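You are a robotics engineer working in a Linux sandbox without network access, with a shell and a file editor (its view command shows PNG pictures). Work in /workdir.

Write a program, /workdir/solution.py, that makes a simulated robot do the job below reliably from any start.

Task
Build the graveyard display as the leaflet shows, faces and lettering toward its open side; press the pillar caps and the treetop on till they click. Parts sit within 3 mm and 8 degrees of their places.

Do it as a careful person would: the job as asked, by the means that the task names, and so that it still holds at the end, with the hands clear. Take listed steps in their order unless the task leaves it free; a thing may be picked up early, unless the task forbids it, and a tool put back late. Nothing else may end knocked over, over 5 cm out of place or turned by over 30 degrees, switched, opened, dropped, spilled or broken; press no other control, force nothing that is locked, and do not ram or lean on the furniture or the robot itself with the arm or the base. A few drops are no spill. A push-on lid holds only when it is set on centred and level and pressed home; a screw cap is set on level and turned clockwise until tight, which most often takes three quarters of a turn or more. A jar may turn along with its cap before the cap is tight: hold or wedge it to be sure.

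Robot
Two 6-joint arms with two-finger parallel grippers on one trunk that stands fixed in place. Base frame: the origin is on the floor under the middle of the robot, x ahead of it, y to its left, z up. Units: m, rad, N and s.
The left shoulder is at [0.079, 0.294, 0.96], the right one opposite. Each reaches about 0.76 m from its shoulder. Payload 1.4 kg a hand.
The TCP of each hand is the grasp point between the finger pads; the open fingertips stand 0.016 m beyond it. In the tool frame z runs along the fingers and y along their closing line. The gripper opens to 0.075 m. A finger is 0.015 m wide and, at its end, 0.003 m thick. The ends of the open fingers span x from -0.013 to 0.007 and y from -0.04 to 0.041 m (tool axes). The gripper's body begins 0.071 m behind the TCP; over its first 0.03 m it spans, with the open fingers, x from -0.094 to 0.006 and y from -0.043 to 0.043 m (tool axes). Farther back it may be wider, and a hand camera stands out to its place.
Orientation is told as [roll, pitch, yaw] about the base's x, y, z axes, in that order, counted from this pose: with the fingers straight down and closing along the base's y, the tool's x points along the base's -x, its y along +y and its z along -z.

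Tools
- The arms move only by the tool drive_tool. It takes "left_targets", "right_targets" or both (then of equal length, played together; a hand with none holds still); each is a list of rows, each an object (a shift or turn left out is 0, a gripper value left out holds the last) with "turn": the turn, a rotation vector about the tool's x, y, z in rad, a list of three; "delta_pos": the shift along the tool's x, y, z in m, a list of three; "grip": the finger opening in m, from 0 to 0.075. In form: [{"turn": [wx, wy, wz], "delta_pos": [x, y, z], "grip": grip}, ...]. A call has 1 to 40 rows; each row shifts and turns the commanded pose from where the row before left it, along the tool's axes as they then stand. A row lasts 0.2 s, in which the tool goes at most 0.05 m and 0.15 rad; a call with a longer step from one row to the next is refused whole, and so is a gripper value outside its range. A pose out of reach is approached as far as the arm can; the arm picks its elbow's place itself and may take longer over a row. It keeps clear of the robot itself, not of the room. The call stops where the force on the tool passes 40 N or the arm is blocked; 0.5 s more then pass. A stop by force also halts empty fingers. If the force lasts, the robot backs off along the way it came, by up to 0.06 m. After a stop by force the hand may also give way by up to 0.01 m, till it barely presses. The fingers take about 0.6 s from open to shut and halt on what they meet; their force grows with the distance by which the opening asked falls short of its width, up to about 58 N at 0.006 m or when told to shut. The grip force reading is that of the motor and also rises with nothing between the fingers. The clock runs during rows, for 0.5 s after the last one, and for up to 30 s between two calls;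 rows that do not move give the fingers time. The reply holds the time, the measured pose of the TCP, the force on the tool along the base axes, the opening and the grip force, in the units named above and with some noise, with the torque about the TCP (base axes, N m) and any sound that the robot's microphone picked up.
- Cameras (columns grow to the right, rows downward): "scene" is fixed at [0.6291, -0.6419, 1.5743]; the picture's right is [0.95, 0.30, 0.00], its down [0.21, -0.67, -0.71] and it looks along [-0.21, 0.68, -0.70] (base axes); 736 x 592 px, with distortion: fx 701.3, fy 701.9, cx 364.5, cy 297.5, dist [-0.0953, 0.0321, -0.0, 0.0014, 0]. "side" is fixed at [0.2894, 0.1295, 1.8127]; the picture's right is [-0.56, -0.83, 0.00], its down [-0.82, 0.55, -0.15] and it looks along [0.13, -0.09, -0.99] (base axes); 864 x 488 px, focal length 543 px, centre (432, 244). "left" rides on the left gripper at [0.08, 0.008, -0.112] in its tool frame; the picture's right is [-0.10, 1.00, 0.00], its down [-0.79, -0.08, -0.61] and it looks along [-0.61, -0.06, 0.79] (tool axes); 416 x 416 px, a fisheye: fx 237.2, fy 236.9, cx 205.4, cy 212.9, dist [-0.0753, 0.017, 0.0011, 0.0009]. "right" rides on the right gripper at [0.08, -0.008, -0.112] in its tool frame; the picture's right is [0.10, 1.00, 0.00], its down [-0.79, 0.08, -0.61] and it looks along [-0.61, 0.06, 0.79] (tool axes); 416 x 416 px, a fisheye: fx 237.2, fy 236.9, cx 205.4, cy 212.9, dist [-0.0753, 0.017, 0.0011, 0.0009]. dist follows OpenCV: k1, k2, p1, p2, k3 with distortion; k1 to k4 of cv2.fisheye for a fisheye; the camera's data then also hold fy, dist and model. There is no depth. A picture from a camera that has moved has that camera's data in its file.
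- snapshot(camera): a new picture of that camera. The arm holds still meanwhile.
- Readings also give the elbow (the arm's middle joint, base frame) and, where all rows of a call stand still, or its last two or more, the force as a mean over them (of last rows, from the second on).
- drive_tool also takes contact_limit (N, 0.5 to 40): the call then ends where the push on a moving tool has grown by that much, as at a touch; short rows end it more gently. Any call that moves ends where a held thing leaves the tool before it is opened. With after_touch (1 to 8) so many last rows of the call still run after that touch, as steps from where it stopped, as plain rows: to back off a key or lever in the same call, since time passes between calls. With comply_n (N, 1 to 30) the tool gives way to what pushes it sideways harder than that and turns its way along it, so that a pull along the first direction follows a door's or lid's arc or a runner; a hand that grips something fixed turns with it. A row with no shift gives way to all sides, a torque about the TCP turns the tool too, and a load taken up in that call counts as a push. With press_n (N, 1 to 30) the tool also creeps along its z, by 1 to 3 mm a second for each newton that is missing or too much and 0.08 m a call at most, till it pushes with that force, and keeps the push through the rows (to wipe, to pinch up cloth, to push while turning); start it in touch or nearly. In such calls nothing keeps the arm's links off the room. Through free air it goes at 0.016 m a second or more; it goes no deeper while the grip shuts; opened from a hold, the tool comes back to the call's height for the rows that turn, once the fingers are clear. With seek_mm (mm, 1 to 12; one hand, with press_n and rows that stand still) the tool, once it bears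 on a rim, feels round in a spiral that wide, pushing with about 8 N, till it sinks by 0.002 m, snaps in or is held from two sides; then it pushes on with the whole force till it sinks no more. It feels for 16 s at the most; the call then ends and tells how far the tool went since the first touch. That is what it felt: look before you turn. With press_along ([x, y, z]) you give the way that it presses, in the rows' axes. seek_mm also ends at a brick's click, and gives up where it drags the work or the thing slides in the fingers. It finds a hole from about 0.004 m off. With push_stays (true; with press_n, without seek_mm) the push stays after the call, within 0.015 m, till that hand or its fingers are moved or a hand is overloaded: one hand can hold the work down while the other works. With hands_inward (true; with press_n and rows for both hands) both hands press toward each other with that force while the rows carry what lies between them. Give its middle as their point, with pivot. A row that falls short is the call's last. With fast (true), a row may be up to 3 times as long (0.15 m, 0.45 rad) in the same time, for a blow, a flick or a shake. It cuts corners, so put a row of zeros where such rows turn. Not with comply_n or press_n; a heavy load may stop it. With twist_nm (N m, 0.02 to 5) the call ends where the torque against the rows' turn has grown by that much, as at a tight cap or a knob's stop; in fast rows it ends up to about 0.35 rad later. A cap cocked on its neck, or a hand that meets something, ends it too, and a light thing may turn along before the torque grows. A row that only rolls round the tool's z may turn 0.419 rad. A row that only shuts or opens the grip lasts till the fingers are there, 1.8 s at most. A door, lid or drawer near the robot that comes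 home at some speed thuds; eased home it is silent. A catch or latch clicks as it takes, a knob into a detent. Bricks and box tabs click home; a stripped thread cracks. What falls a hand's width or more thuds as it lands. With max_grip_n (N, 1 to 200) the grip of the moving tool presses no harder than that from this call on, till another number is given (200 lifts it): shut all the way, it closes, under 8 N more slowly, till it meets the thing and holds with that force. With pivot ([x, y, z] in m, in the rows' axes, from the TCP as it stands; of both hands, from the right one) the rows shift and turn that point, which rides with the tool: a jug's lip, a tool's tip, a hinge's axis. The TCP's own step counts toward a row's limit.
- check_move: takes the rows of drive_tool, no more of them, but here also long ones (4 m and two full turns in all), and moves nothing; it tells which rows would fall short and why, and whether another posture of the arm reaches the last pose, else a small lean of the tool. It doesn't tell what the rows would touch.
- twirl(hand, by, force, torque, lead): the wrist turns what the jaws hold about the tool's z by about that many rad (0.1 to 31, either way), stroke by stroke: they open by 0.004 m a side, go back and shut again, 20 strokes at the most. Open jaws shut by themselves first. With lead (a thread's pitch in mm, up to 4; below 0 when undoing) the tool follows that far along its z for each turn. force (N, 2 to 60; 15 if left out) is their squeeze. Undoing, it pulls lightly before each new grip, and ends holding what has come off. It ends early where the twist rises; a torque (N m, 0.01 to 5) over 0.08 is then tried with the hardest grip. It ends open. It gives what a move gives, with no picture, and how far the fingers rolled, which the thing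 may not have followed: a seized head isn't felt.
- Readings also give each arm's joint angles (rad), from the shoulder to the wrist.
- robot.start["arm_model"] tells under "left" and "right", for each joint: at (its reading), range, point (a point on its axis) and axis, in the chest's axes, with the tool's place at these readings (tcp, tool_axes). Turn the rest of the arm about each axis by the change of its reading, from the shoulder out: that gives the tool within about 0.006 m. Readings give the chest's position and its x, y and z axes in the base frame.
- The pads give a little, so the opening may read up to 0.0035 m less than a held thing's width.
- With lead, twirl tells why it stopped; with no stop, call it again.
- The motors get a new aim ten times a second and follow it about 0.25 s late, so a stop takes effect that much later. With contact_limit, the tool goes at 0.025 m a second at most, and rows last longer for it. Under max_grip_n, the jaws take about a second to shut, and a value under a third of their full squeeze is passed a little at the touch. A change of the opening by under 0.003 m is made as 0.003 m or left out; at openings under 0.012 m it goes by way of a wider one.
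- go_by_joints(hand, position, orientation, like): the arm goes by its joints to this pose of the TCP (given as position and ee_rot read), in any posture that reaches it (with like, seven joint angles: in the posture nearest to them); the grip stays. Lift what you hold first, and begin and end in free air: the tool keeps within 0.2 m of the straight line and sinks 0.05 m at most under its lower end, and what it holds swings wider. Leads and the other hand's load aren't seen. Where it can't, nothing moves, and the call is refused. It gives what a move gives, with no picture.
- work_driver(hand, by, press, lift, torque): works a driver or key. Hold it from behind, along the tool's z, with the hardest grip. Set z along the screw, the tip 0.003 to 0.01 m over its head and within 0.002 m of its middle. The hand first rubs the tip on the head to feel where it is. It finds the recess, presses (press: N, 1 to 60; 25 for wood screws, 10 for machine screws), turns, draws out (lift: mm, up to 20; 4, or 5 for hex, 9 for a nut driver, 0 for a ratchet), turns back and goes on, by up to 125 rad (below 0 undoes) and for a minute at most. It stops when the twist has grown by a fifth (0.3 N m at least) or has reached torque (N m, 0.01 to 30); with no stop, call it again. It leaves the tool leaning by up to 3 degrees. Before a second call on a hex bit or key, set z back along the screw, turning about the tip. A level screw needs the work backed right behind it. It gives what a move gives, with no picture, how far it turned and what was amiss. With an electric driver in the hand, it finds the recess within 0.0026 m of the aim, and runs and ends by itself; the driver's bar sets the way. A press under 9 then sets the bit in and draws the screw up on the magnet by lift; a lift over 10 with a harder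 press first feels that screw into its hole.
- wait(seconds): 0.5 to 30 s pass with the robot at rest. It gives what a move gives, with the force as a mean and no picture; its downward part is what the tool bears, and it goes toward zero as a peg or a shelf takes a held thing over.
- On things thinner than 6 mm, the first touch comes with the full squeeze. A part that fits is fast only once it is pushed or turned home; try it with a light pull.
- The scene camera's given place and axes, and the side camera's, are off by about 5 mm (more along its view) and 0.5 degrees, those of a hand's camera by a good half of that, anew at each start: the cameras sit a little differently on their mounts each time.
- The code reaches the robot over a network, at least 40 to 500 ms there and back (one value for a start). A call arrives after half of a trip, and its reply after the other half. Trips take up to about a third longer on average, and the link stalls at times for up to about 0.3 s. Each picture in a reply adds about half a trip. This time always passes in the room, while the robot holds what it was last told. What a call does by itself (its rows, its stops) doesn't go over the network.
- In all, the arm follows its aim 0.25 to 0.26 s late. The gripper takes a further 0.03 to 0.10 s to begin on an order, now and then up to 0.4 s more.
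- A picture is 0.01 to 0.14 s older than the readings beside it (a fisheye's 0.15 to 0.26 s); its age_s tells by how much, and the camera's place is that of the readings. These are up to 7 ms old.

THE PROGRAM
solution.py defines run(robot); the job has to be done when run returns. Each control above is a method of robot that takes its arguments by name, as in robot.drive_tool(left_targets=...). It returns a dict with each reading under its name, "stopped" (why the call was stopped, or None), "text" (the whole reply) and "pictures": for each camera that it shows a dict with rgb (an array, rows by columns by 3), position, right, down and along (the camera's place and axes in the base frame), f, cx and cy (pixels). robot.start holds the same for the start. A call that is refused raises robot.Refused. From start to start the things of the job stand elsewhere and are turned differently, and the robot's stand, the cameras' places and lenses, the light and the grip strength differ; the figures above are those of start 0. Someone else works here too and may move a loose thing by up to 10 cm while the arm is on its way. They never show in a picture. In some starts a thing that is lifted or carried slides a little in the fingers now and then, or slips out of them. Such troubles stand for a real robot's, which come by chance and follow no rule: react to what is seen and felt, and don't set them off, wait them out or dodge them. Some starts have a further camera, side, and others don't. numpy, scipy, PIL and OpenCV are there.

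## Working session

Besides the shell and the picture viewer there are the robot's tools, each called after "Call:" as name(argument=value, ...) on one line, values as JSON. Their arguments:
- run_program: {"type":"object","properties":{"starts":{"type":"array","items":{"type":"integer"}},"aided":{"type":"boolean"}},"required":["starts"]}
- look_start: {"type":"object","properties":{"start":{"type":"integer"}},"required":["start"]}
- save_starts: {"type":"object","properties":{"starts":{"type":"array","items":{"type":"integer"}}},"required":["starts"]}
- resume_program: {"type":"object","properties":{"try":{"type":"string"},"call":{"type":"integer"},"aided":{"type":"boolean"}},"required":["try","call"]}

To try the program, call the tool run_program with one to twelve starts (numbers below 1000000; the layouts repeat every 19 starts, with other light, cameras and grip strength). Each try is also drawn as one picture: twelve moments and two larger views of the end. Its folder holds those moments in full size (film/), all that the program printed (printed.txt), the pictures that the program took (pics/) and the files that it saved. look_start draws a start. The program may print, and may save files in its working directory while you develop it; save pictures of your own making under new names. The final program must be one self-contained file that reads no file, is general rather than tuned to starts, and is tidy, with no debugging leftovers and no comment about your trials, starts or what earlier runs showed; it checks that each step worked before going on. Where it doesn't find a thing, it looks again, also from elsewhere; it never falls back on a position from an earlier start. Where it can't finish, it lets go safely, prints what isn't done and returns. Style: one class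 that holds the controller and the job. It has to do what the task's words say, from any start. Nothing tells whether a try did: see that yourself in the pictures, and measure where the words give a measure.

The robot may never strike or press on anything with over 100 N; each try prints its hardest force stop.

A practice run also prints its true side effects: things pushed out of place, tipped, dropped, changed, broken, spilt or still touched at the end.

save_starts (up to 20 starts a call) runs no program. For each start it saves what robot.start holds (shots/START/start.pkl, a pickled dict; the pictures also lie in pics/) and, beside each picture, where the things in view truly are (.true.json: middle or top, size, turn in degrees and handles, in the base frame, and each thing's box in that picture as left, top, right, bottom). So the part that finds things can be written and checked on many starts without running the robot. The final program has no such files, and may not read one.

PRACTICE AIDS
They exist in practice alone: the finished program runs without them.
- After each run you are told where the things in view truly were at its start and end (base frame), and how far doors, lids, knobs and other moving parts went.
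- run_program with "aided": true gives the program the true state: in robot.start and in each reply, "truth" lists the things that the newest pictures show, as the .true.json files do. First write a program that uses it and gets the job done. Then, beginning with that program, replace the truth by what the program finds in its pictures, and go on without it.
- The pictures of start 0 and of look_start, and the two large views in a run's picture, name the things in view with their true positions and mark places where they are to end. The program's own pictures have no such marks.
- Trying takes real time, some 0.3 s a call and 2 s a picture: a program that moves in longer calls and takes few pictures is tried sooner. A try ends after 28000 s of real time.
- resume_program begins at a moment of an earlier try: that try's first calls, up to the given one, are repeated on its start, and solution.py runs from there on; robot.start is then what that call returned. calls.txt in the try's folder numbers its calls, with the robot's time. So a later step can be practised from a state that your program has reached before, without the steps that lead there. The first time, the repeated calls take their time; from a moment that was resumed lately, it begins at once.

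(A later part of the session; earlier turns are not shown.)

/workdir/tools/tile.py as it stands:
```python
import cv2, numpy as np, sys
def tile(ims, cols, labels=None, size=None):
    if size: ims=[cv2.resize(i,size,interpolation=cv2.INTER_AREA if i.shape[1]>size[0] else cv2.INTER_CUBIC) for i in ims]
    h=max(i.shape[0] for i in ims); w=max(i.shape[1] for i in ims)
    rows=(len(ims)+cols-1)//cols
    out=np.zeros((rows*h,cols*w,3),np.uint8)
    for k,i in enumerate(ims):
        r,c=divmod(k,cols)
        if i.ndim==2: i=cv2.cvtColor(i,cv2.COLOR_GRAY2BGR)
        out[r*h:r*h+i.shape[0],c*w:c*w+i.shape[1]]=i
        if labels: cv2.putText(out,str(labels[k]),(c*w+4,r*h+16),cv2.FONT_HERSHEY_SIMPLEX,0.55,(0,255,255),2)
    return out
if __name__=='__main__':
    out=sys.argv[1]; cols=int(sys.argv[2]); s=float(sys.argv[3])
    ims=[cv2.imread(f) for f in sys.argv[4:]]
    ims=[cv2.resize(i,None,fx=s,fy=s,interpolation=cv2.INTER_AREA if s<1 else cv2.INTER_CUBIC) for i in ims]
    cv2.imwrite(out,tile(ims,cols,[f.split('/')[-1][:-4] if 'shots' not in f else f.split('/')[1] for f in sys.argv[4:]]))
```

```bash
cd /workdir; cat tools/base.py tools/lab.py tools/mk.sh tmp/shapes.py
```

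```text
import numpy as np, cv2, pickle, os, time
from scipy.spatial.transform import Rotation as Rot
R0=np.diag([-1.,1,-1])
def rotv(v): return Rot.from_rotvec(v).as_matrix()
def logm(R): return Rot.from_matrix(R).as_rotvec()
def Rz(a): return rotv([0,0,a])
def Ry(a): return rotv([0,a,0])
def Rx(a): return rotv([a,0,0])
def from_rpy(r): return Rz(r[2])@Ry(r[1])@Rx(r[0])@R0
def to_rpy(R): return Rot.from_matrix(R@R0.T).as_euler('xyz')
def cam_R(p): return np.array([p['right'],p['down'],p['along']],float).T
def project(p,X,R=None,t=None):
    R=cam_R(p) if R is None else R; t=np.asarray(p['position']) if t is None else t
    c=(np.asarray(X,float)-t)@R
    d=p.get('dist'); fy=p.get('fy',p['f'])
    if p.get('model')=='fisheye':
        r=np.hypot(c[...,0],c[...,1])+1e-12; th=np.arctan2(r,c[...,2]); t2=th*th
        s=th*(1+t2*(d[0]+t2*(d[1]+t2*(d[2]+t2*d[3]))))/r
        x,y=c[...,0]*s,c[...,1]*s
    else:
        x,y=c[...,0]/c[...,2],c[...,1]/c[...,2]
        if d is not None:
            r2=x*x+y*y; k=1+r2*(d[0]+r2*(d[1]+r2*d[4]))
            x,y=x*k+2*d[2]*x*y+d[3]*(r2+2*x*x),y*k+d[2]*(r2+2*y*y)+2*d[3]*x*y
    return np.stack([p['f']*x+p['cx'],fy*y+p['cy']],-1)
def rays(p,uv,R=None):
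    R=cam_R(p) if R is None else R
    uv=np.asarray(uv,float); d=p.get('dist'); fy=p.get('fy',p['f'])
    x=(uv[...,0]-p['cx'])/p['f']; y=(uv[...,1]-p['cy'])/fy
    if p.get('model')=='fisheye':
        r=np.hypot(x,y)+1e-12; th=r.copy()
        for _ in range(12):
            t2=th*th; th=r/(1+t2*(d[0]+t2*(d[1]+t2*(d[2]+t2*d[3]))))
        c=np.stack([np.sin(th)*x/r,np.sin(th)*y/r,np.cos(th)],-1)
    else:
        a,b=x.copy(),y.copy()
        if d is not None:
            for _ in range(12):
                r2=a*a+b*b; k=1+r2*(d[0]+r2*(d[1]+r2*d[4]))
                a,b=(x-2*d[2]*a*b-d[3]*(r2+2*a*a))/k,(y-d[2]*(r2+2*b*b)-2*d[3]*a*b)/k
        c=np.stack([a,b,np.ones_like(a)],-1); c/=np.linalg.norm(c,axis=-1,keepdims=True)
    return c@R.T
def on_plane(p,uv,z,R=None,t=None):
    t=np.asarray(p['position']) if t is None else t
    r=rays(p,uv,R); return t+r*((z-t[2])/r[...,2])[...,None]
class Dev:
    def __init__(s,robot):
        s.robot=robot; s.last=robot.start; s.log=[('start',{},robot.start)]
        s.cmd={h:(np.array(robot.start[h+'_position']),from_rpy(robot.start[h+'_ee_rot'])) for h in('left','right')}
    def call(s,name,**k):
        r=getattr(s.robot,name)(**k); s.log.append((name,k,r))
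        if 'left_position' in r: s.last=r
        return r
    def pose(s,h): return np.array(s.last[h+'_position']),from_rpy(s.last[h+'_ee_rot'])
    def rows(s,h,p,R,step=0.04,turn=0.13,n=None):
        p0,Ra=s.cmd[h]; w=logm(Ra.T@R); p=np.asarray(p,float)
        n=n or max(1,int(np.ceil(max(np.linalg.norm(p-p0)/step,np.linalg.norm(w)/turn))))
        out=[]
        for i in range(n):
            out.append({'delta_pos':((Ra@rotv(w*i/n)).T@(p-p0)/n).tolist(),'turn':(w/n).tolist()})
        return out
    def goto(s,h,p,R=None,grip=None,hold=0,step=0.04,n=None,quiet=False,**k):
        R=s.cmd[h][1] if R is None else R
        rows=s.rows(h,p,R,step=step,n=n)+[{} for _ in range(hold)]
        if grip is not None: rows[0]['grip']=grip
        r=s.call('drive_tool',**{h+'_targets':rows},**k)
        s.cmd[h]=(np.asarray(p,float),R)
        pm,Rm=s.pose(h)
        if not quiet: print(len(s.log)-1,h,'t',r['t'],'to',np.round(p,4),'err mm',np.round((pm-p)*1e3,1),'deg',np.round(np.degrees(logm(Rm@R.T)),1),'F',r[h+'_ft_force'],'gap',r[h+'_finger_gap'],r[h+'_grip_force'],'q',r[h+'_joint angles'],r['stopped'],list(r.get('pictures',{})))
        return r
    def snap(s,c): return s.call('snapshot',camera=c)
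    def save(s): pickle.dump(s.log,open('log.pkl','wb'))
def aim(h,p,tilt,roll=0.):
    a=np.arctan2(p[1]-(0.3 if h=='left' else -0.3),p[0]-0.06)
    return Rz(a)@Ry(-np.radians(tilt))@R0@Rz(np.radians(roll))
class Kin:
    IDX=[0,1,3,4,5,6]
    def __init__(s,start,h):
        m=start['arm_model'][h]; i=s.IDX; c=np.array([0,0,0.96])
        s.at=np.array(m['at'])[i]; s.rng=np.array(m['range'])[i]; s.pt=np.array(m['point'])[i]+c
        s.ax=np.array(m['axis'])[i]; s.ax/=np.linalg.norm(s.ax,axis=1)[:,None]
        s.p=np.array(m['tcp'])+c; u,_,v=np.linalg.svd(np.array(m['tool_axes']).T); s.R=u@v
    def fk(s,q,jac=False):
        R=np.eye(3); t=np.zeros(3); A=[];P=[]
        Rs=Rot.from_rotvec(s.ax*(q-s.at)[:,None]).as_matrix()
        for j in range(6):
            A.append(R@s.ax[j]); P.append(R@s.pt[j]+t)
            t=t+R@(s.pt[j]-Rs[j]@s.pt[j]); R=R@Rs[j]
        p=R@s.p+t; R=R@s.R
        if not jac: return p,R
        A=np.array(A);P=np.array(P)
        return p,R,np.vstack([np.cross(A,p-P).T,A.T]),P
    def ik(s,p,R,q):
        q=np.array(q,float)
        for _ in range(40):
            a,B,J,_=s.fk(q,True); e=np.r_[p-a,logm(R@B.T)]
            if np.abs(e).max()<1e-6: break
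            dq=np.linalg.solve(J.T@J+1e-6*np.eye(6),J.T@e); q=q+dq*min(1,0.4/np.abs(dq).max())
            q[2]=max(q[2],0.27)
        return q,np.abs(e).max()<1e-4 and np.all(q>s.rng[:,0]+.02) and np.all(q<s.rng[:,1]-.02)
def orient(psi,tilt): return Rz(np.radians(psi))@Ry(-np.radians(tilt))@R0
LO=np.array([-2.58309,-1.53589,0.03491,-1.53589,0.03491,-2.05949]); HI=np.array([3.01942,2.05949,3.05433,1.53589,3.10669,2.05949])
FORE=np.hypot(.245,.06); BEND=np.arctan2(.06,.245)
def fk(h,q,jac=False):
    s=1 if h=='left' else -1
    b=np.array([.06,.3*s,.96]); A=Rz(-s*q[0]); sh=b+A@[.02,0,0]
    B=A@Ry(q[1]); el=sh+B@[0,0,.264]
    C=B@Ry(q[2]); wp=el+C@[-.06,0,.245]
    D=C@Ry(q[3]); W=wp+D@[0,0,.074]
    E=D@Rx(-s*(q[4]-np.pi/2)); F=E@Rz(-s*q[5]); p=W+F@[.044,0,.1664]
    if not jac: return p,F
    ax=np.array([[0,0,-s],A[:,1],A[:,1],A[:,1],-s*D[:,0],-s*E[:,2]]); P=np.array([b,sh,el,wp,W,W])
    return p,F,np.vstack([np.cross(ax,p-P).T,ax.T]),P
def ik(h,p,R):
    s=1 if h=='left' else -1
    W=np.asarray(p)-R@[.044,0,.1664]-[.06,.3*s,.96]; a=np.arctan2(W[1],W[0]); M=Rz(-a)@R; z=M[:,2]
    lat=np.arcsin(np.clip(-z[1],-1,1)); pitch=np.arctan2(z[0],z[2])%(2*np.pi)
    N=(Ry(pitch)@Rx(lat)).T@M; roll=np.arctan2(N[1,0],N[0,0])
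    x=np.hypot(W[0],W[1])-.02-.074*np.sin(pitch); y=W[2]-.074*np.cos(pitch); r=np.hypot(x,y)
    c=(r*r-.264**2-FORE**2)/(2*.264*FORE); e=np.arccos(np.clip(c,-1,1))
    q2=np.arctan2(x,y)-np.arctan2(FORE*np.sin(e),.264+FORE*np.cos(e)); q3=e+BEND
    q=np.array([-s*a,q2,q3,pitch-q2-q3,np.pi/2-s*lat,-s*roll])
    return q,min((.264+FORE-r)*10,(q-LO).min(),(HI-q).min())
def joints(r,h): return np.array(r[h+'_joint angles'])[[0,1,3,4,5,6]]
def extra(r): return [l for l in r['text'].split('\n') if not (l.startswith(('left_','right_','chest','t:')) or 'joints allow' in l)]
class Dev2(Dev):
    def jrows(s,h,q1,step=0.04,turn=0.12):
        q0=ik(h,*s.cmd[h])[0]; n=1
        while True:
            P=[s.cmd[h]]+[fk(h,q0+(q1-q0)*i/n) for i in range(1,n+1)]
            rows=[{'delta_pos':(a[1].T@(b[0]-a[0])).tolist(),'turn':logm(a[1].T@b[1]).tolist()} for a,b in zip(P,P[1:])]
            if all(np.linalg.norm(r['delta_pos'])<step and np.linalg.norm(r['turn'])<turn for r in rows): return rows
            n+=1
    def jgo(s,h,q1,hold=0,**k):
        r=s.call('drive_tool',**{h+'_targets':s.jrows(h,q1)+[{}]*hold},**k); s.cmd[h]=fk(h,q1)
        if extra(r): print(len(s.log)-1,extra(r))
        if 'out of reach' in r['text'] or r['stopped']: s.sync(h)
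        return r
    def sync(s,h):
        p,R=s.pose(h); p=p+[0.01,0,0.02]
        r=s.call('go_by_joints',hand=h,position=p.tolist(),orientation=to_rpy(R).tolist()); s.cmd[h]=(p,R)
    def pgo(s,h,p,R,**k): return s.jgo(h,ik(h,p,R)[0],**k)
    def err(s,h): return joints(s.last,h)-ik(h,*s.cmd[h])[0]
def qpath(d,h,qs,hold=0,**k):
    P=[d.cmd[h]]+[fk(h,q) for q in qs]
    rows=[{'delta_pos':(a[1].T@(b[0]-a[0])).tolist(),'turn':logm(a[1].T@b[1]).tolist()} for a,b in zip(P,P[1:])]
    r=d.call('drive_tool',**{h+'_targets':rows+[{}]*hold},**k); d.cmd[h]=P[-1]
    if extra(r): print(extra(r))
    return r
def cam_pos(h,p,R): return p+R@[.08,.008 if h=='left' else -.008,-.112]
def views(d,h,c,z,vs,back=0.0,up=0.9):
    a=np.degrees(np.arctan2(c[1]-(.3 if h=='left' else -.3),c[0]-.06)); first=True
    for ps,t in vs:
        R=orient(a+ps,t); dirn=np.array([np.cos(np.radians(a+ps)),np.sin(np.radians(a+ps)),0])
        p=np.r_[c,z]-dirn*back
        if ik(h,p,R)[1]<0.04 or cam_pos(h,p,R)[0]<0.2: print('skip',c,ps,t); continue
        if first:
            d.pgo(h,np.r_[d.cmd[h][0][:2],max(up,d.cmd[h][0][2])],d.cmd[h][1]) if ik(h,np.r_[d.cmd[h][0][:2],max(up,d.cmd[h][0][2])],d.cmd[h][1])[1]>0.02 else d.pgo(h,np.r_[d.cmd[h][0][:2],0.86],d.cmd[h][1])
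            d.pgo(h,np.r_[p[:2],up if ik(h,np.r_[p[:2],up],R)[1]>0.03 else z+0.03],R); first=False
        n=max(1,int(np.linalg.norm(logm(d.cmd[h][1].T@R))/0.4)); p0,Ra=d.cmd[h]
        for i in range(1,n+1): d.pgo(h,p0+(p-p0)*i/n,Ra@rotv(logm(Ra.T@R)*i/n))
        d.snap(h); print(len(d.log)-1,h,c,ps,t)
import os; os.environ['OPENBLAS_NUM_THREADS']='1'
import sys,pickle,glob; sys.path.insert(0,'/workdir/tools')
from tile import tile
for _f in sorted(glob.glob('/workdir/src/[a-d]_*.py')): exec(compile(open(_f).read(),_f,'exec'))
np.set_printoptions(precision=2,suppress=True,linewidth=170)
_lens={}; _pic={}; _tab={}; KNOWN=pickle.load(open('/workdir/tmp/lenses.pkl','rb')) if os.path.exists('/workdir/tmp/lenses.pkl') else {}; _logs={}
def log(name):
    if name not in _logs: _logs[name]=pickle.load(open(sorted(glob.glob(f'/workdir/runs/{name}*/log.pkl'),key=len)[0],'rb'))
    return _logs[name]
def mkview(p,cam=None,start=None):
    k=(start,cam)
    if k not in _lens:
        g=(p['f'],p['cx'],p['cy'])
        if g not in _tab: _tab[g]=make_lens(p)
        _lens[k]=Record(**_tab[g].__dict__); _lens[k].blur=KNOWN.get(k,.6)
    lens=_lens[k]; im=p['rgb'].astype(np.float32)
    return Record(lens=lens,image=im,usable=lens.usable.copy(),pose=given_pose(p),cast=np.ones(3),cam=cam,lk=k)
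def getview(name,i):
    L=log(name); c,p=list(L[i][2]['pictures'].items())[0]; v=mkview(p,c,sorted(glob.glob(f'/workdir/runs/{name}*/log.pkl'),key=len)[0].split('start')[-1].split('/')[0])
    j=i
    while 'left_position' not in L[j][2]: j-=1
    v.reply=L[j][2]; v.truth=L[i][2].get('truth'); v.id=(name,i)
    if isinstance(v.truth,dict): v.truth=v.truth['things']
    return v
def show(im,s=4,g=0.7):
    im=(255*(np.clip(im,0,255)/255.)**g).astype(np.uint8)[::-1,::-1,::-1]
    return cv2.resize(im,None,fx=s,fy=s,interpolation=cv2.INTER_CUBIC if s>=1 else cv2.INTER_AREA)
def trio(v,c,s=3):
    b=c.box; return np.hstack([show(v.image[b[1]:b[3],b[0]:b[2]],s),show(c.painting,s),show(128+3*c.error*v.usable[b[1]:b[3],b[0]:b[2],None],s,1)])
def prior(place,sp,sr): return place,np.diag([sp**-2.]*3+[sr**-2.]*3)
def body(shape,place,pr=None): return Record(shape=shape,place=place,prior=pr)
def savelenses(): pickle.dump({**KNOWN,**{k:l.blur for k,l in _lens.items()}},open('/workdir/tmp/lenses.pkl','wb'))
#!/bin/bash
cat /workdir/tools/base.py $1 > /workdir/solution.py
def ball(z,r,x=0,y=0): return egg((x,y,z),(r,r,r))
def pillar(p):
    slots=[solid(block(*( (s*(p.sd+5),0,10,p.sw) if k else (0,s*(p.sd+5),p.sw,10)),p.sz,70),'groove') for s in(-1,1) for k in(0,1)]
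    return model([solid(block(0,0,p.fw,p.fw,0,p.fh),'stone'),solid(block(0,0,p.w,p.w,p.fh-1,p.h),'stone',slots),solid(lathe([(p.r,p.h-1),(p.r,p.top-p.k),(p.r2,p.top)],sides=10),'stone')])
def cap(p): return model([solid(lathe([(p.r0,0),(p.r1,p.z1),(p.r2,p.z2),(p.r3,p.z3)],sides=16),'stone'),solid(ball(p.bz,p.br),'stone')])
def trunk(p): return model([solid(lathe([(p.r0,0),(p.r0,p.z0),(p.r1,p.z1),(p.r2,p.z2)],sides=14),'bark'),solid(lathe([(p.r,p.z2-1),(p.r,p.top-p.k),(p.rt,p.top)],sides=10),'bark')])
def cross(p): return model([solid(block(0,0,p.w,p.d,0,p.h),'stone'),solid(block(0,0,p.aw,p.d,p.a0,p.a1),'stone')])
def headstone(p):
    arc=[(p.w/2*np.cos(a),p.z0+(p.h-p.z0)*np.sin(a)) for a in np.linspace(0,np.pi,9)]+[(p.w/2,0),(-p.w/2,0)]
    return model([solid([(x,y,z) for x,z in arc for y in(-p.d/2,p.d/2)],'stone'),solid(block(0,-p.d/2,p.tw,.2,p.t0,p.t1),'writing')])
def mound(p): return model([solid(block(0,0,p.w,p.d,0,p.h),'soil'),solid([(x*p.a,y*p.b,z) for x,y,z in lathe([(1,p.h-1),(1,p.z1),(p.k,p.top)],sides=12)],'moss')])
def pumpkin(c):
    return lambda p: model([solid(lathe([(p.r0,0),(p.r1,p.h*.13),(p.r2,p.h*.36),(p.r3,p.h*.6),(p.r4,p.h*.85),(p.r5,p.h)],sides=14),c),solid(lathe([(p.s0,p.h-2),(p.s1,p.top)],sides=6),'stalk')])
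def ghost(p): return model([solid(lathe([(p.r0,0),(p.r1,27),(p.r2,33),(p.r3,37),(p.r4,p.top)],sides=16),'white')]+[solid(egg((x,y,z),(a,1.2,b),6),'ink') for x,y,z,a,b in((p.ex,p.ey,p.ez,p.ea,p.eb),(-p.ex,p.ey,p.ez,p.ea,p.eb),(0,p.my,p.mz,p.ma,p.mb))])
def doll(p):
    S=[solid(lathe([(p.r0,0),(p.r1,p.z1),(p.r2,p.z2)],sides=14),'dress'),solid(egg((0,p.hy,p.hz),(p.hr,p.hr,p.hh)),'white'),solid(egg((0,p.ry,p.rz),(p.ra,p.rb,p.rc)),'hair'),solid(lathe([(p.cr,p.cz-1),(p.cr-1,p.cz+1.5)],sides=10),'white')]
    for s in(-1,1): S+=[solid(limb((s*p.a0x,p.a0y,p.a0z),(s*p.a1x,p.a1y,p.a1z),p.ar,p.ar,6),'white'),solid(limb((s*p.l0x,-6,p.l0z),(s*p.l1x,p.l1y,p.l1z),p.lr,p.lr,6),'white'),solid(egg((s*p.sx,p.sy,p.sz),(p.sr,p.sr*.7,p.sh),6),'ink')]
    return model(S)
def fence_solids(p):
    S=[solid(block(s*(p.L-p.pw)/2,0,p.pw,p.d,0,p.h),'iron') for s in(-1,1)]+[solid(block(0,0,p.L-2,p.rd,a,b),'iron') for a,b in((p.r0,p.r1),(p.b0,p.b1))]
    for k in range(-5,6): S+=[solid(block(k*p.sp,0,p.kw,p.kw,p.b0,p.kz),'iron'),solid(block(k*p.sp,0,p.tw,p.kw,p.kz-.2,p.kz)+[(k*p.sp,0,p.kt)],'iron')]
    return S
def fence(p): return model(fence_solids(p))
def moved(S,dx,dy,dz):
    out=[]
    for s in S:
        d=np.array([dx,dy,dz])*MM; out.append(Record(normals=s.normals,offsets=s.offsets+s.normals@d,corners=s.corners+d,outline=s.outline+d,paint=s.paint,holes=()))
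    return out
def rack(p): return model([solid(block(0,0,p.RL,p.RD,0,p.RH),'wood',[solid(block(0,k*p.gap,p.SL,p.SW,4,30),'bare') for k in(-1,0,1)])]+[s for k in(-1,0,1) for s in moved(fence_solids(p),0,k*p.gap,p.z)])
def stand(p): return model([solid(block(p.x,0,p.RL,p.RD,0,p.RH),'wood',[solid(block(p.hx,0,p.hw,p.hd,4,30),'bare'),solid(block(0,0,p.cw,p.cd,4,30),'bare'),solid(lathe([(p.tr,4),(p.tr,30)],p.tx,0,14),'bare')])]+moved(cross(p).solids,0,0,4)+moved(trunk(Record(**{k[2:]:v for k,v in p.__dict__.items() if k[:2]=='T_'})).solids,p.tx,0,4))
INIT=dict(
 pillar=(pillar,dict(fw=18,fh=12,w=17.5,h=56,sd=5,sw=5.5,sz=12,r=3,r2=1.5,k=2,top=65),'stone pillar',['fw']),
 cap=(cap,dict(r0=9,r1=10,z1=2,r2=9.5,z2=6.5,r3=6,z3=9.5,bz=14,br=5.3),None,[]),
 headstone=(headstone,dict(w=30,d=10,h=55,z0=40,tw=19,t0=34,t1=42),'headstone',['w']),
 mound=(mound,dict(w=24,d=32,h=19,a=11,b=15,z1=23,k=.6,top=27),'moss mound',['d']),
 orange=(pumpkin('orange'),dict(r0=7,r1=12,r2=14.7,r3=14.7,r4=11.5,r5=5,h=23,s0=2.5,s1=1.6,top=29),'orange',[]),
 yellow=(pumpkin('yellow'),dict(r0=5.5,r1=9.2,r2=11.3,r3=11.3,r4=9,r5=4,h=19,s0=2,s1=1.3,top=24),'yellow',[]),
 ghost=(ghost,dict(r0=11.3,r1=9.5,r2=8.3,r3=5.5,r4=2,top=39,ex=3.8,ey=-8.5,ez=27,ea=1.3,eb=1.8,my=-9.5,mz=20,ma=1.4,mb=1.8),'ghost',[]),
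 doll=(doll,dict(r0=9,r1=10,z1=6,r2=6,z2=22,hy=0,hz=31,hr=8.5,hh=8.5,ry=1,rz=38,ra=11,rb=10,rc=7,cr=8,cz=22,a0x=7.5,a0y=-1,a0z=19,a1x=8,a1y=-8,a1z=10,ar=2.4,l0x=5,l0z=3,l1x=6.5,l1y=-14,l1z=3,lr=2.7,sx=6.7,sy=-16,sz=3.5,sr=2.7,sh=3),'doll',[]),
 rack=(rack,dict(RL=140,RD=100,RH=15,SL=126.5,SW=5.2,gap=38,z=4,L=125,pw=5,d=4,h=44,rd=4,r0=31,r1=35,b0=4,b1=8,sp=10,kw=2,kz=38.5,tw=3.4,kt=43.5),'fence',['z','b0','b1']),
 stand=(stand,dict(x=-3,RL=150,RD=32,RH=15,hx=-54,hw=31,hd=11,cw=13,cd=9,tr=8.6,tx=54,w=12,d=8,h=58,aw=28,a0=36,a1=47,T_r0=8,T_z0=12,T_r1=6.2,T_z1=60,T_r2=5,T_z2=62,T_r=3,T_k=2,T_rt=1.5,T_top=71),'cross',[]))
```

```bash
cd /workdir; cat tools/refine.py; echo ------; cat tmp/t11.py; echo ------; cat tmp/t10.py; echo -----; cat tmp/t4.py; echo -----; cat tmp/t7.py; echo ----; cat tmp/cal.py
```

```text
exec(open('/workdir/tools/lab.py').read())
import base as B, multiprocessing as mp, copy as _copy
def mount(v):
    h=v.cam; T=pose(v.reply[h+'_position'],B.from_rpy(v.reply[h+'_ee_rot'])); return inverse(T)@v.pose
def pieces(shape): return [p for s in shape.solids for p in [s]+list(s.holes)]
def facemap(new,old):
    m=np.zeros(len(new.normals),int)
    for a,b in zip(pieces(new),pieces(old)):
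        d=a.normals@b.normals.T
        m[a.first:a.first+len(a.normals)]=b.first+d.argmax(1)
    return m
def paint(faces,pal,sigma):
    h,w=faces.shape[1:]; own=pal.owner[faces]
    col=pal.base*np.exp(pal.shade[:,None]+pal.tint[pal.group]).astype(np.float32); col[0]=0
    light=pal.light.ravel()[own*(h*w)+np.arange(h*w).reshape(h,w)]
    return as_filmed((col.take(faces,0)*light[...,None]).mean(0)+(own==0).mean(0,dtype=np.float32)[...,None]*pal.ground,sigma)
_G={}
def _work(k):
    it=_G['items'][k]; P=_G['P']; build=_G['build']; X=_G['X'][it.key]; v=it.view; extra=_G['extra']; free=_G['free']
    def shp(n=None,h=0):
        key=(it.args,n)
        if key not in _G['cache']:
            Q=dict(P)
            if n: Q[n]+=h
            _G['cache'][key]=build(Record(**Q),*it.args)
        return _G['cache'][key]
    S=shp(); place=it.pre@X; others=it.others
    box=it.box or pixel_box(v.lens,apply(place,S.frame),10)
    area=np.s_[box[1]:box[3],box[0]:box[2]]; im=v.image[area]; im=blurred(im,extra) if extra else im
    bodies=[body(S,place)]+others; sigma=np.hypot(getattr(v,'blur',v.lens.blur),extra)
    pal=make_palette(bodies,v); near,faces=draw(v.lens,bodies,box)
    c=imitate(im,v.usable[area].astype(np.float32),faces,pal,sigma,_G['reach']+2*extra,6,freedom=1/(1+extra**2)); c.box=box
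    cost=float(np.sum(np.log1p(c.misfit/6)*v.usable[area]))
    if free is None: return cost,trio(v,c,it.zoom)
    J=[]; h=_G['h']*(1+extra); n0=len(S.normals)
    for j in range(6):
        s=np.zeros(6); s[j]=h*1e-3/(1 if j<3 else S.radius)
        J.append((paint(draw(v.lens,[body(S,it.pre@nudged(X,s))]+others,box)[1],pal,sigma)-c.painting).ravel()/s[j])
    for n in free:
        S2=shp(n,h); f=draw(v.lens,[body(S2,place)]+others,box)[1]
        m=np.r_[0,1+facemap(S2,S),1+n0+np.arange(sum(len(o.shape.normals) for o in others))].astype(np.int32)
        J.append((paint(m[f],pal,sigma)-c.painting).ravel()/h)
    J=np.array(J); J=(J.reshape(len(J),-1,3)@STRESS_HUE.T).reshape(len(J),-1); w=np.repeat(c.weight.ravel(),3); k=np.abs(J).max(0)>0; J=J[:,k].astype(float); Jw=J*w[k]
    return cost,0.05*Jw@J.T,0.05*Jw@c.error.ravel()[k]
def item(view,key,pre=np.eye(4),args=(),others=(),box=None,zoom=3): return Record(view=view,key=key,pre=pre,args=args,others=list(others),box=box,zoom=zoom)
def pictures(build,P,items,X,extra=0,reach=4):
    _G.update(items=items,P=P,build=build,X=X,extra=extra,free=None,cache={},reach=reach); return [_work(k) for k in range(len(items))]
def refine(build,P,free,items,X,priors,levels,h=0.25,sp=2.0,reach=4,gain=1.3,quiet=False,lens=None):
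    P0=dict(P); keys=list(X); n=len(free); cams=[]; n1=n+6*len(keys); N=n1+5*len(cams)
    for extra in levels:
        _G.update(items=items,P=P,build=build,X=X,extra=extra,free=free,cache={},h=h,reach=reach)
        with mp.get_context('fork').Pool(2) as pool: R=pool.map(_work,range(len(items)))
        H=np.zeros((N,N)); g=np.zeros(N)
        for it,(c,A,b) in zip(items,R):
            i=np.r_[n+6*keys.index(it.key)+np.arange(6),np.arange(n)].astype(int); H[np.ix_(i,i)]+=A/gain; g[i]+=b
        for j,f in enumerate(free): H[j,j]+=sp**-2; g[j]+=(P0[f]-P[f])*sp**-2
        for j,k in enumerate(keys):
            m,I=priors[k]; s=np.s_[n+6*j:n+6*j+6]; H[s,s]+=I; g[s]+=I@difference(m,X[k])
        for j,k in enumerate(cams):
            s=np.s_[n1+5*j:n1+5*j+5]; I=np.diag(np.array(lens or [1e-7]*5)**-2.); H[s,s]+=I
            if lens: g[s]-=I@_lens[k].flaws
        d=np.linalg.solve(H,g)
        if lens:
            for j,k in enumerate(cams): setlens(k,_lens[k].flaws+d[n1+5*j:n1+5*j+5],_lens[k].blur)
        for j,f in enumerate(free): P[f]+=np.clip(d[j],-1-extra,1+extra)
        for j,k in enumerate(keys): X[k]=nudged(X[k],d[n+6*j:n+6*j+6])
        if not quiet: print('level',extra,'cost',round(sum(r[0] for r in R)),'step',np.abs(d[:n]).max() if n else 0,flush=True)
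    sd=np.sqrt(np.diag(np.linalg.inv(H)))
    print(', '.join(f'{f}={P[f]:.2f}'+(f'(~{sd[j]:.1f})' if sd[j]>0.15 else '') for j,f in enumerate(free)))
    if lens:
        for j,k in enumerate(cams): print(k,_lens[k].flaws*[1e3,1,1,1e3,1e3],sd[n1+5*j:n1+5*j+5]*[1e3,1,1,1e3,1e3])
    return P,X
def snaps(name,cam=None): return [i for i,(c,a,r) in enumerate(log(name)) if c=='snapshot' and cam in (None,a['camera'])]
D6=np.array([1e3]*3+[1/DEG]*3)
------
exec(open('/workdir/tmp/t10.py').read().split("if __name__")[0]); exec(open('tmp/shapes.py').read())
PH,XH=pickle.load(open('tmp/hand2.pkl','rb')); F=[f for f in pickle.load(open('tmp/fits2.pkl','rb')) if f.q<.22 and f.st!='3']
_m={}
def handmask(v,k):
    if k not in _m:
        m=draw(v.lens,[body(BODY,XH[k]),body(hand(Record(**PH),75,1 if k[1]=='left' else -1),XH[k])],(0,0,416,416),False)[1][0]>0
        _m[k]=v.lens.usable&~(cv2.dilate(m.astype(np.uint8),np.ones((7,7)))>0)
    return _m[k]
TR={st:log('012_start'+st)[0][2]['truth'] for st in {f.st for f in F}}; lens=getview('012_start1',snaps('012_start1')[0]).lens; _logs.clear()
def run(name,per=6,count=36,places=None,levels=[2,1,1,.5,0,0,0]):
    build,P,tn,fixed=INIT[name]; fn=f'tmp/shape_{name}.pkl'
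    if os.path.exists(fn): P.update({k:v for k,v in pickle.load(open(fn,'rb')).items() if k in P and k not in fixed})
    S=build(Record(**P)); C=[]
    for st in TR:
        things=[pose([*t['centre'][:2],.74],rot_z(t['yaw']*DEG)) for t in TR[st] if tn and tn in t['name']] or places.get(st,[]) 
        if name=='rack': things=things[1:2]
        for j,W in enumerate(things):
            o=[]
            for f in F:
                if f.st!=st: continue
                pre=f.place@inverse(f.W); c=apply(pre@W,S.corners[::max(1,len(S.corners)//60)]); px=to_pixels(lens,c).astype(int)
                if px.min()<4 or px.max()>411 or handmask(Record(lens=lens),(st,f.h))[px[:,1],px[:,0]].mean()<.93: continue
                o.append((norm(c.mean(0))*(1+.3*f.blur),f,pre))
            o.sort(key=lambda a:a[0])
            if len(o)>=per: C.append((np.mean([a[0] for a in o[:per]]),st,j,W,o[:per]))
    C.sort(key=lambda a:a[0]); items=[];X={};pr={}
    for d,st,j,W,o in sorted(C[:count//per],key=lambda a:a[1]):
        X[st,j]=W; pr[st,j]=(W,np.diag(np.array([.003,.003,.0002,.002,.002,.05])**-2))
        if name=='treetop': pr[st,j]=prior(W,.01,.3)
        for _,f,pre in o:
            v=getview('012_start'+st,f.i); v.usable=handmask(v,(st,f.h)); items.append(item(v,(st,j),pre=pre,zoom=3 if S.radius<.05 else 1.5))
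        _logs.clear()
    print(name,[round(c[0],3) for c in C[:count//per]])
    refine(build,P,[],items,X,pr,[3,3,2,2],quiet=True)
    refine(build,P,[k for k in P if k not in fixed],items,X,pr,levels,quiet=True,h=.3)
    print('   pose-truth',[ (difference(X[k],pr[k][0])*D6)[[0,1,5]].round(1).tolist() for k in X])
    pickle.dump(P,open(fn,'wb')); return [r[1] for r in pictures(build,P,items[::per][:4],X)]
if __name__=='__main__':
    ims=[]
    for n in sys.argv[1:]: ims+=[cv2.resize(i,None,fx=min(1,630/i.shape[1]),fy=min(1,630/i.shape[1]),interpolation=cv2.INTER_AREA) for i in run(n)[:3]]
    cv2.imwrite('tmp/a.png',tile(ims,3))
------
exec(open('/workdir/tools/refine.py').read())
P=dict(tz=14.3,tx=6.2,tf=-8.6,tt=2.2,ti=0.15,tfi=.4,k0z=10,k0y=3.6,k0f=-11,k1z=-3,k1y=5.6,k1i=0.6,k1f=0.4,f1=-20,k2z=-50.5,k2y=23.9,k2zb=-54.7,k2yb=26,taz=-69.1,tbz=-62.3,tay=24.7,tby=25.6,fx=-60.5,ny=3.8,nf=3,fxt=5.7,az=-64.5,ay=-34.1,ax=6)
def hand(p,gap,sign):
    S=[]
    for s,kz,ky,top,ty in((1,p.k2z,p.k2y,p.taz,p.tay),(-1,p.k2zb,p.k2yb,p.tbz,p.tby)):
        def Y(pts): return [(x,sign*s*(gap/2+y),z) for x,y,z in pts]
        def ring(z,y,far=None):
            f=(p.k1z-z)/(p.k1z+55); far=far or p.f1+f*(p.fx-p.f1); x=p.tx+max(f,0)*(p.fxt-p.tx)
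            if f<0: g=(z-p.k1z)/(p.tz-p.k1z); return [(x,p.k1i+g*(p.ti-p.k1i),z),(x,y,z),(far,p.k1f+g*(p.tfi-p.k1f),z),(far,y,z)]
            return [(x,p.k1i+f*(p.ny-p.k1i),z),(x,y,z),(far,p.k1f+f*(p.nf-p.k1f),z),(far,y,z)]
        S.append(solid(Y(ring(p.tz,p.tt,p.tf)+ring(p.k0z,p.k0y,p.k0f)+ring(p.k1z,p.k1y)),'hand'))
        S.append(solid(Y(ring(p.k1z,p.k1y)+ring(kz,ky)+ring(top,ty)),'hand'))
    def slab(x0,x1,y0,y1,z0,z1): return solid([(x,sign*y,z) for x in(x0,x1) for y in(y0,y1) for z in(z0,z1)],'hand')
    S.append(slab(p.ax,-12,gap/2+p.ay,gap/2+5,p.az,p.taz))
    S.append(slab(p.ax,-12,gap/2+p.ay,gap/2-6,p.taz,-78))
    S.append(slab(-80,0,gap/2+4,gap/2+p.tay,p.taz,p.taz+4))
    return model(S)
BODY=model([solid(block(-40,0,96,92,-99,-73),'hand'),solid(lathe([(33,-95),(33,-170)],-44,0,12),'hand')])
if __name__=='__main__':
  MO=pickle.load(open('tmp/mounts.pkl','rb')); BLUR={(f.st,f.h):f.blur for f in pickle.load(open('tmp/fits2.pkl','rb'))}
  items=[];X={};pr={}
  for (st,h),M in MO.items():
    n='012_start'+st; key=(st,h); X[key]=inverse(M); R=X[key][:3,:3]; Z=np.zeros((3,3)); RR=np.block([[R,Z],[Z,R]])
    pr[key]=(X[key],RR@np.diag(np.array([.0004,.0008,.0005,.001,.001,.005])**-2)@RR.T)
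    for k in (0,2,3,4):
        v=getview(n,snaps(n,h)[k]); v.lens.blur=BLUR[key]
        m=draw(v.lens,[body(BODY,X[key])],(0,0,416,416),False)[1][0]>0
        v.usable=v.lens.usable&~(cv2.dilate(m.astype(np.uint8),np.ones((7,7)))>0)
        items.append(item(v,key,args=(v.reply[h+'_finger_gap']*1e3,1 if h=='left' else -1),box=(40,150,390,370),zoom=1.8))
    _logs.clear()
  savelenses()
  free=[k for k in P if k not in('fz','far','yb')]
  refine(hand,P,free,items,X,pr,[1.5,1,0.5,0,0,0],sp=3,h=.4)
  for k in X: print(k,difference(inverse(X[k]),inverse(pr[k][0]))*D6)
  pickle.dump((P,X),open('tmp/hand2.pkl','wb'))
  cv2.imwrite('tmp/a.png',tile([r[1] for r in pictures(hand,P,[items[i] for i in(4,6,7,24)],X)],1))
-----
exec(open('/workdir/tmp/t3.py').read().split("items=[]")[0])
PH,XH=pickle.load(open('tmp/hand.pkl','rb'))
_m={}
def handmask(v,st):
    k=(st,v.cam)
    if k not in _m:
        m=draw(v.lens,[body(BODY,XH[k]),body(hand(Record(**PH),75,1 if v.cam=='left' else -1),XH[k])],(0,0,416,416),False)[1][0]>0
        _m[k]=v.lens.usable&~(cv2.dilate(m.astype(np.uint8),np.ones((9,9)))>0)
    v.usable=_m[k].copy()
PP=dict(W=168,H=14,D=10,c=68.5,cw=19,hx=4,hy=36.5,hw=31,hd=11,hD=10,kx=42,ky=36.5,kw=13,kd=9,kD=10,mx=3.5,my=2.5,mw=25,md=33,mD=10,tx=-37,ty=35,tr=8.5,tD=10,ly=-74,lw=86,ld=13.5,lh=.3,
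 gx=-38.5,gy=-3,ox=42,oy=-7,yx=-36.5,yy=-43,dx=6,dy=-47,pr=3,gh=27,oh=27,yh=27,dh=27,pt=1.2,pk=3.5)
def plinth(p):
    H=p.H
    holes=[solid(block(i*p.c,j*p.c,p.cw,p.cw,H-p.D,H+2),'bare') for i in(-1,1) for j in(-1,1)]
    holes+=[solid(block(p.hx,p.hy,p.hw,p.hd,H-p.hD,H+2),'bare'),solid(block(p.kx,p.ky,p.kw,p.kd,H-p.kD,H+2),'bare'),solid(block(p.mx,p.my,p.mw,p.md,H-p.mD,H+2),'bare'),
      solid(lathe([(p.tr,H-p.tD),(p.tr,H+2)],p.tx,p.ty),'bare')]
    S=[solid(block(0,0,p.W,p.W,0,H),'grass',holes),solid(block(0,p.ly,p.lw,p.ld,H-1,H+p.lh),'label'),solid(block(0,p.ly,77,5.5,H-1,H+p.lh+.05),'text')]
    for x,y,h in [(p.gx,p.gy,p.gh),(p.ox,p.oy,p.oh),(p.yx,p.yy,p.yh),(p.dx,p.dy,p.dh)]: S.append(solid(lathe([(p.pr,H-1),(p.pr,h-p.pk),(p.pt,h)],x,y,12),'peg'))
    return model(S)
def fitall(job):
    st,h=job; n='011_start'+st; S=plinth(Record(**PP)); out=[]; off=np.eye(4)
    for i in snaps(n,h)[6 if h=='left' else 3:]:
        v=getview(n,i); handmask(v,st); v.lens.blur=BL[st,h]
        t=[t for t in log(n)[0][2]['truth'] if 'plinth' in t['name']][0]
        W=pose([*t['centre'][:2],.74],rot_z(t['yaw']*DEG))
        b=body(S,OLD[st,h,i] if (st,h,i) in OLD else off@inverse(v.pose)@W); b.prior=prior(b.place,.02,.1)
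        if (st,h,i) not in OLD:
            match(v,[b],pixel_box(v.lens,apply(b.place,S.frame),30),[8,8,6,6,4,4,3,2])
        c=match(v,[b],pixel_box(v.lens,apply(b.place,S.frame),10),[1.5,1,.5,0,0,0,0])
        q=np.mean(np.log1p(c.misfit/6)[(c.spread[1]>.5)&(v.usable[c.box[1]:c.box[3],c.box[0]:c.box[2]])])
        if q<.3: off=b.place@inverse(inverse(v.pose)@W)
        out.append(Record(st=st,h=h,i=i,place=b.place,info=b.evidence.information,q=q,given=v.pose,W=W,reply={k:x for k,x in v.reply.items() if k not in('pictures','truth','text')}))
    return out
BL={('0','left'):.5,('0','right'):.75,('3','left'):.5,('3','right'):.75,('5','left'):.5,('5','right'):.6,('12','left'):.9,('12','right'):.5}
OLD={}
if os.path.exists('tmp/fits.pkl'): OLD={(f.st,f.h,f.i):f.place for f in pickle.load(open('tmp/fits.pkl','rb')) if f.q<.4}
if os.path.exists('tmp/plinth.pkl'): PP.update(pickle.load(open('tmp/plinth.pkl','rb')))
if __name__=='__main__':
    with mp.get_context('fork').Pool(2) as pool: F=sum(pool.map(fitall,list(BL)),[])
    pickle.dump(F,open('tmp/fits.pkl','wb'))
    for k in BL: print(k,np.sort([f.q for f in F if (f.st,f.h)==k])[[0,12,24,36,-4,-3,-2,-1]])
-----
exec(open('/workdir/tools/refine.py').read())
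from scipy.optimize import least_squares
F=pickle.load(open('tmp/fits2.pkl','rb'))
M0={'left':pose([.080,.008,-.1116],turn([-0.4950,-0.5468,1.6012])),'right':pose([.080,-.008,-.1116],turn([-0.5330,-0.4824,1.4158]))}
CH=[]
def frames(h,q):
    s=1 if h=='left' else -1
    T=[pose([.06,.3*s,.96],rot_z(-s*q[0]))]
    T.append(T[-1]@pose([.02,0,0],rot_y(q[1]))); T.append(T[-1]@pose([0,0,.264],rot_y(q[2]))); T.append(T[-1]@pose([-.06,0,.245],rot_y(q[3])))
    T.append(T[-1]@pose([0,0,.074],rot_x(-s*(q[4]-np.pi/2)))); T.append(T[-1]@pose([0,0,0],rot_z(-s*q[5]))); T.append(T[-1]@pose([.044,0,.1664]))
    return T
MASS=[(1,[0,0,.13],1.2),(2,[-.05,0,.12],.9),(3,[0,0,.06],.4),(4,[0,0,.03],.35),(5,[0.005,0,.07],.7)]
def torque(h,q):
    T=frames(h,q); _,_,J,P=B.fk(h,q,True); ax=J[3:].T
    return np.array([sum(np.cross(apply(T[k],c)-P[j],[0,0,-9.81*m])@ax[j] for k,c,m in MASS if k>=j) for j in range(6)])
def cols(h,q,cam):
    _,_,J,P=B.fk(h,q,True); ax=J[3:].T; return np.vstack([np.cross(ax,cam[:3,3]-P).T,ax.T])
def free6(T,cam):
    R=T[:3,:3]; r=cam[:3,3]-T[:3,3]; return np.block([[R,-skew(r)@R],[np.zeros((3,3)),R]])
GEO=np.tile([.002]*3+[.005]*3,(6,1))
def study(st,h,use,viaq=False,show=False):
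    G=[f for f in F if (f.st,f.h)==(st,h)]; G=[f for f in G if norm(f.W-G[-1].W)<1e-6]; th=None; L=log('012_start'+st)
    rows=[]
    for n,f in enumerate(G):
        T=f.given@inverse(M0[h]); q=B.joints(f.reply,h) if viaq else B.ik(h,T[:3,3],T[:3,:3])[0]
        qp=B.joints([l[2] for l in L[:f.i-1] if 'left_position' in l[2]][-1],h)
        rows.append(Record(q=q,tau=torque(h,q),dirn=np.sign(q-qp),f=f))
    def feats(r):
        out=[]; I=np.eye(6)
        for j in range(6): out.append((f'off{j}',I[j],.05))
        if 'sag' in use: out+=[(f'sag{j}',I[j]*r.tau[j],.03) for j in range(1,6)]
        if 'gain' in use: out+=[(f'gain{j}',I[j]*(r.q[j]-[0,.8,1.3,.6,1.57,0][j]),.03) for j in range(6)]
        if 'back' in use: out+=[(f'back{j}',I[j]*r.dirn[j],.01) for j in range(6)]
        if 'sign' in use: out+=[(f'sign{j}',I[j]*np.tanh(r.tau[j]/.03),.01) for j in range(3,6)]
        if 'ecc' in use: out+=[(f'ecc{j}{k}',I[j]*fn(r.q[j]),.01) for j in range(6) for k,fn in (('s',np.sin),('c',np.cos))]
        return out
    fe=feats(rows[0]); nf=len(fe); ng=36 if 'geo' in use else 0
    sig=np.r_[[f[2] for f in fe],[.005]*3+[.008]*3,[.0004,.0004,.0002,1e-4,1e-4,.005],GEO.ravel()[:ng]]
    if 'scale' in use: sig=np.r_[sig,.01]
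    x=np.zeros(len(sig))
    for it in range(8):
        A=[];b=[];E=[]
        W=nudged(G[0].W,x[nf+6:nf+12])
        for r in rows:
            Fm=np.array([f[1] for f in feats(r)]).T; q=r.q+Fm@x[:nf]; T=frames(h,q); cam=T[-1]@nudged(M0[h],x[nf:nf+6])
            Rt=T[-1][:3,:3]; Z=np.zeros((3,3))
            Jc=np.hstack([cols(h,q,cam)@Fm,np.block([[Rt,Z],[Z,Rt]]),np.zeros((6,6))]+[free6(pose([.06,.3*(1 if h=='left' else -1),.96]) if k==0 else T[k],cam) for k in range(ng//6)])
            if ng: cam=nudged(cam,Jc[:,nf+12:]@x[nf+12:nf+12+ng])
            pl=r.f.place.copy()
            if 'scale' in use: pl[:3,3]*=1+x[-1]
            seen=cam@pl; d=seen[:3,3]-cam[:3,3]
            J=np.block([[np.eye(3),-skew(d)],[Z,np.eye(3)]])@Jc; J[:,nf+6:nf+12]=-np.eye(6)
            if 'scale' in use: J=np.c_[J,np.r_[d,0,0,0]]
            e=difference(W,seen); Rc=np.block([[cam[:3,:3],Z],[Z,cam[:3,:3]]])
            C=Rc@np.linalg.inv(r.f.info)@Rc.T*4+np.diag([.0002]*3+[.001]*3)**2; Lw=np.linalg.cholesky(np.linalg.inv(C)).T
            w=1/np.sqrt(1+(norm(Lw@e)/8)**4) if it>1 else 1; A.append(w*Lw@J); b.append(w*Lw@e); E.append(e*w)
        A=np.vstack(A); b=np.concatenate(b); H=A.T@A+np.diag(sig**-2); x+=np.linalg.solve(H,A.T@b-x/sig**2)
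    CH.append((np.mean(b*b),np.sum(b*b)+np.sum((x/sig)**2)+np.linalg.slogdet(H)[1]+2*np.log(sig).sum()))
    if show: print(st,h,use,'chi',round(np.sqrt(np.mean(b*b)),2),'rms',np.std(E,0)*D6)
    if show:
        sd=np.sqrt(np.diag(np.linalg.inv(H)))
        print('    ',' '.join(f'{f[0]}={x[i]*1e3:.1f}~{sd[i]*1e3:.1f}' for i,f in enumerate(fe))); print('     mount',x[nf:nf+6]*D6,sd[nf:nf+6]*D6,'plinth',x[nf+6:nf+12]*D6, 'scale',x[-1]*1e3)
        if ng: print('    ',*[str(np.round(r,1)) for r in x[nf+12:nf+12+ng].reshape(-1,6)*np.array([1e3]*6)])
    return x,rows,np.array(E)
if __name__=='__main__':
  for st,h in(('0','left'),('12','right'),('3','right')):
    for use in([],['sag'],['sag','back'],['sag','gain'],['sag','geo'],['sag','back','gain','geo','sign','ecc','scale']): study(st,h,use)
    study(st,h,['sag','back','gain','geo','sign','ecc','scale'],viaq=True)
----
exec(open('/workdir/tmp/t4.py').read().split("def fitall")[0])
PP.update(pickle.load(open('tmp/plinth.pkl','rb')))
STS=['1','3','4','6','8','12']; RUN='012_start'
def bestblur(v,c,m):
    a=np.s_[c.box[1]:c.box[3],c.box[0]:c.box[2]]; sg=np.arange(.35,1.4,.05)
    return sg[np.argmin([np.mean(np.log1p((((v.image[a]-paint(c.faces,c.palette,s))[m]@LUMA)/8)**2)) for s in sg])]
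def fitall(job):
    st,h=job; n=RUN+st; S=plinth(Record(**PP)); out=[]; off=np.eye(4)
    v=getview(n,snaps(n,h)[0]); X=inverse(mount(v)); b=body(hand(Record(**PH),75,1 if h=='left' else -1),X,prior(X,.004,.006))
    v.usable&=~(cv2.dilate((draw(v.lens,[body(BODY,X)],(0,0,416,416),False)[1][0]>0).astype(np.uint8),np.ones((15,15)))>0)
    c=match(v,[b],(40,150,390,370),[5,5,4,3,2,2,1,1,0,0,0]); XH[job]=b.place
    v.lens.blur=bestblur(v,c,(c.spread[1]>.02)&(c.spread[1]<.98)&v.usable[150:370,40:390])
    for i in snaps(n,h)[6:]:
        v=getview(n,i); handmask(v,st)
        t=[t for t in v.truth if 'plinth' in t['name']][0]
        W=pose([*t['centre'][:2],.74],rot_z(t['yaw']*DEG))
        b=body(S,off@inverse(v.pose)@W); b.prior=prior(b.place,.02,.1)
        match(v,[b],pixel_box(v.lens,apply(b.place,S.frame),30),[8,8,6,6,4,4,3,2] if not out else [5,4,3,2])
        c=match(v,[b],pixel_box(v.lens,apply(b.place,S.frame),10),[1.5,1,.5,0,0,0,0,0,0])
        q=np.mean(np.log1p(c.misfit/6)[(c.spread[1]>.5)&(v.usable[c.box[1]:c.box[3],c.box[0]:c.box[2]])])
        if q<.4: off=b.place@inverse(inverse(v.pose)@W)
        out.append(Record(st=st,h=h,i=i,place=b.place,info=b.evidence.information,q=q,given=v.pose,W=W,hand=XH[job],blur=v.lens.blur,reply={k:x for k,x in v.reply.items() if k not in('pictures','truth','text')}))
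    _logs.clear(); _lens.clear()
    return out
if __name__=='__main__':
    J=[(s,h) for s in STS for h in('left','right')]
    with mp.get_context('fork').Pool(2) as pool: F=sum(pool.map(fitall,J,1),[])
    pickle.dump(F,open('tmp/fits2.pkl','wb'))
    for k in J: G=[f for f in F if (f.st,f.h)==k]; print(k,round(G[0].blur,2),np.sort([f.q for f in G])[[0,12,24,36,-4,-3,-2,-1]],len({tuple(f.W[:2,3]) for f in G}))
```

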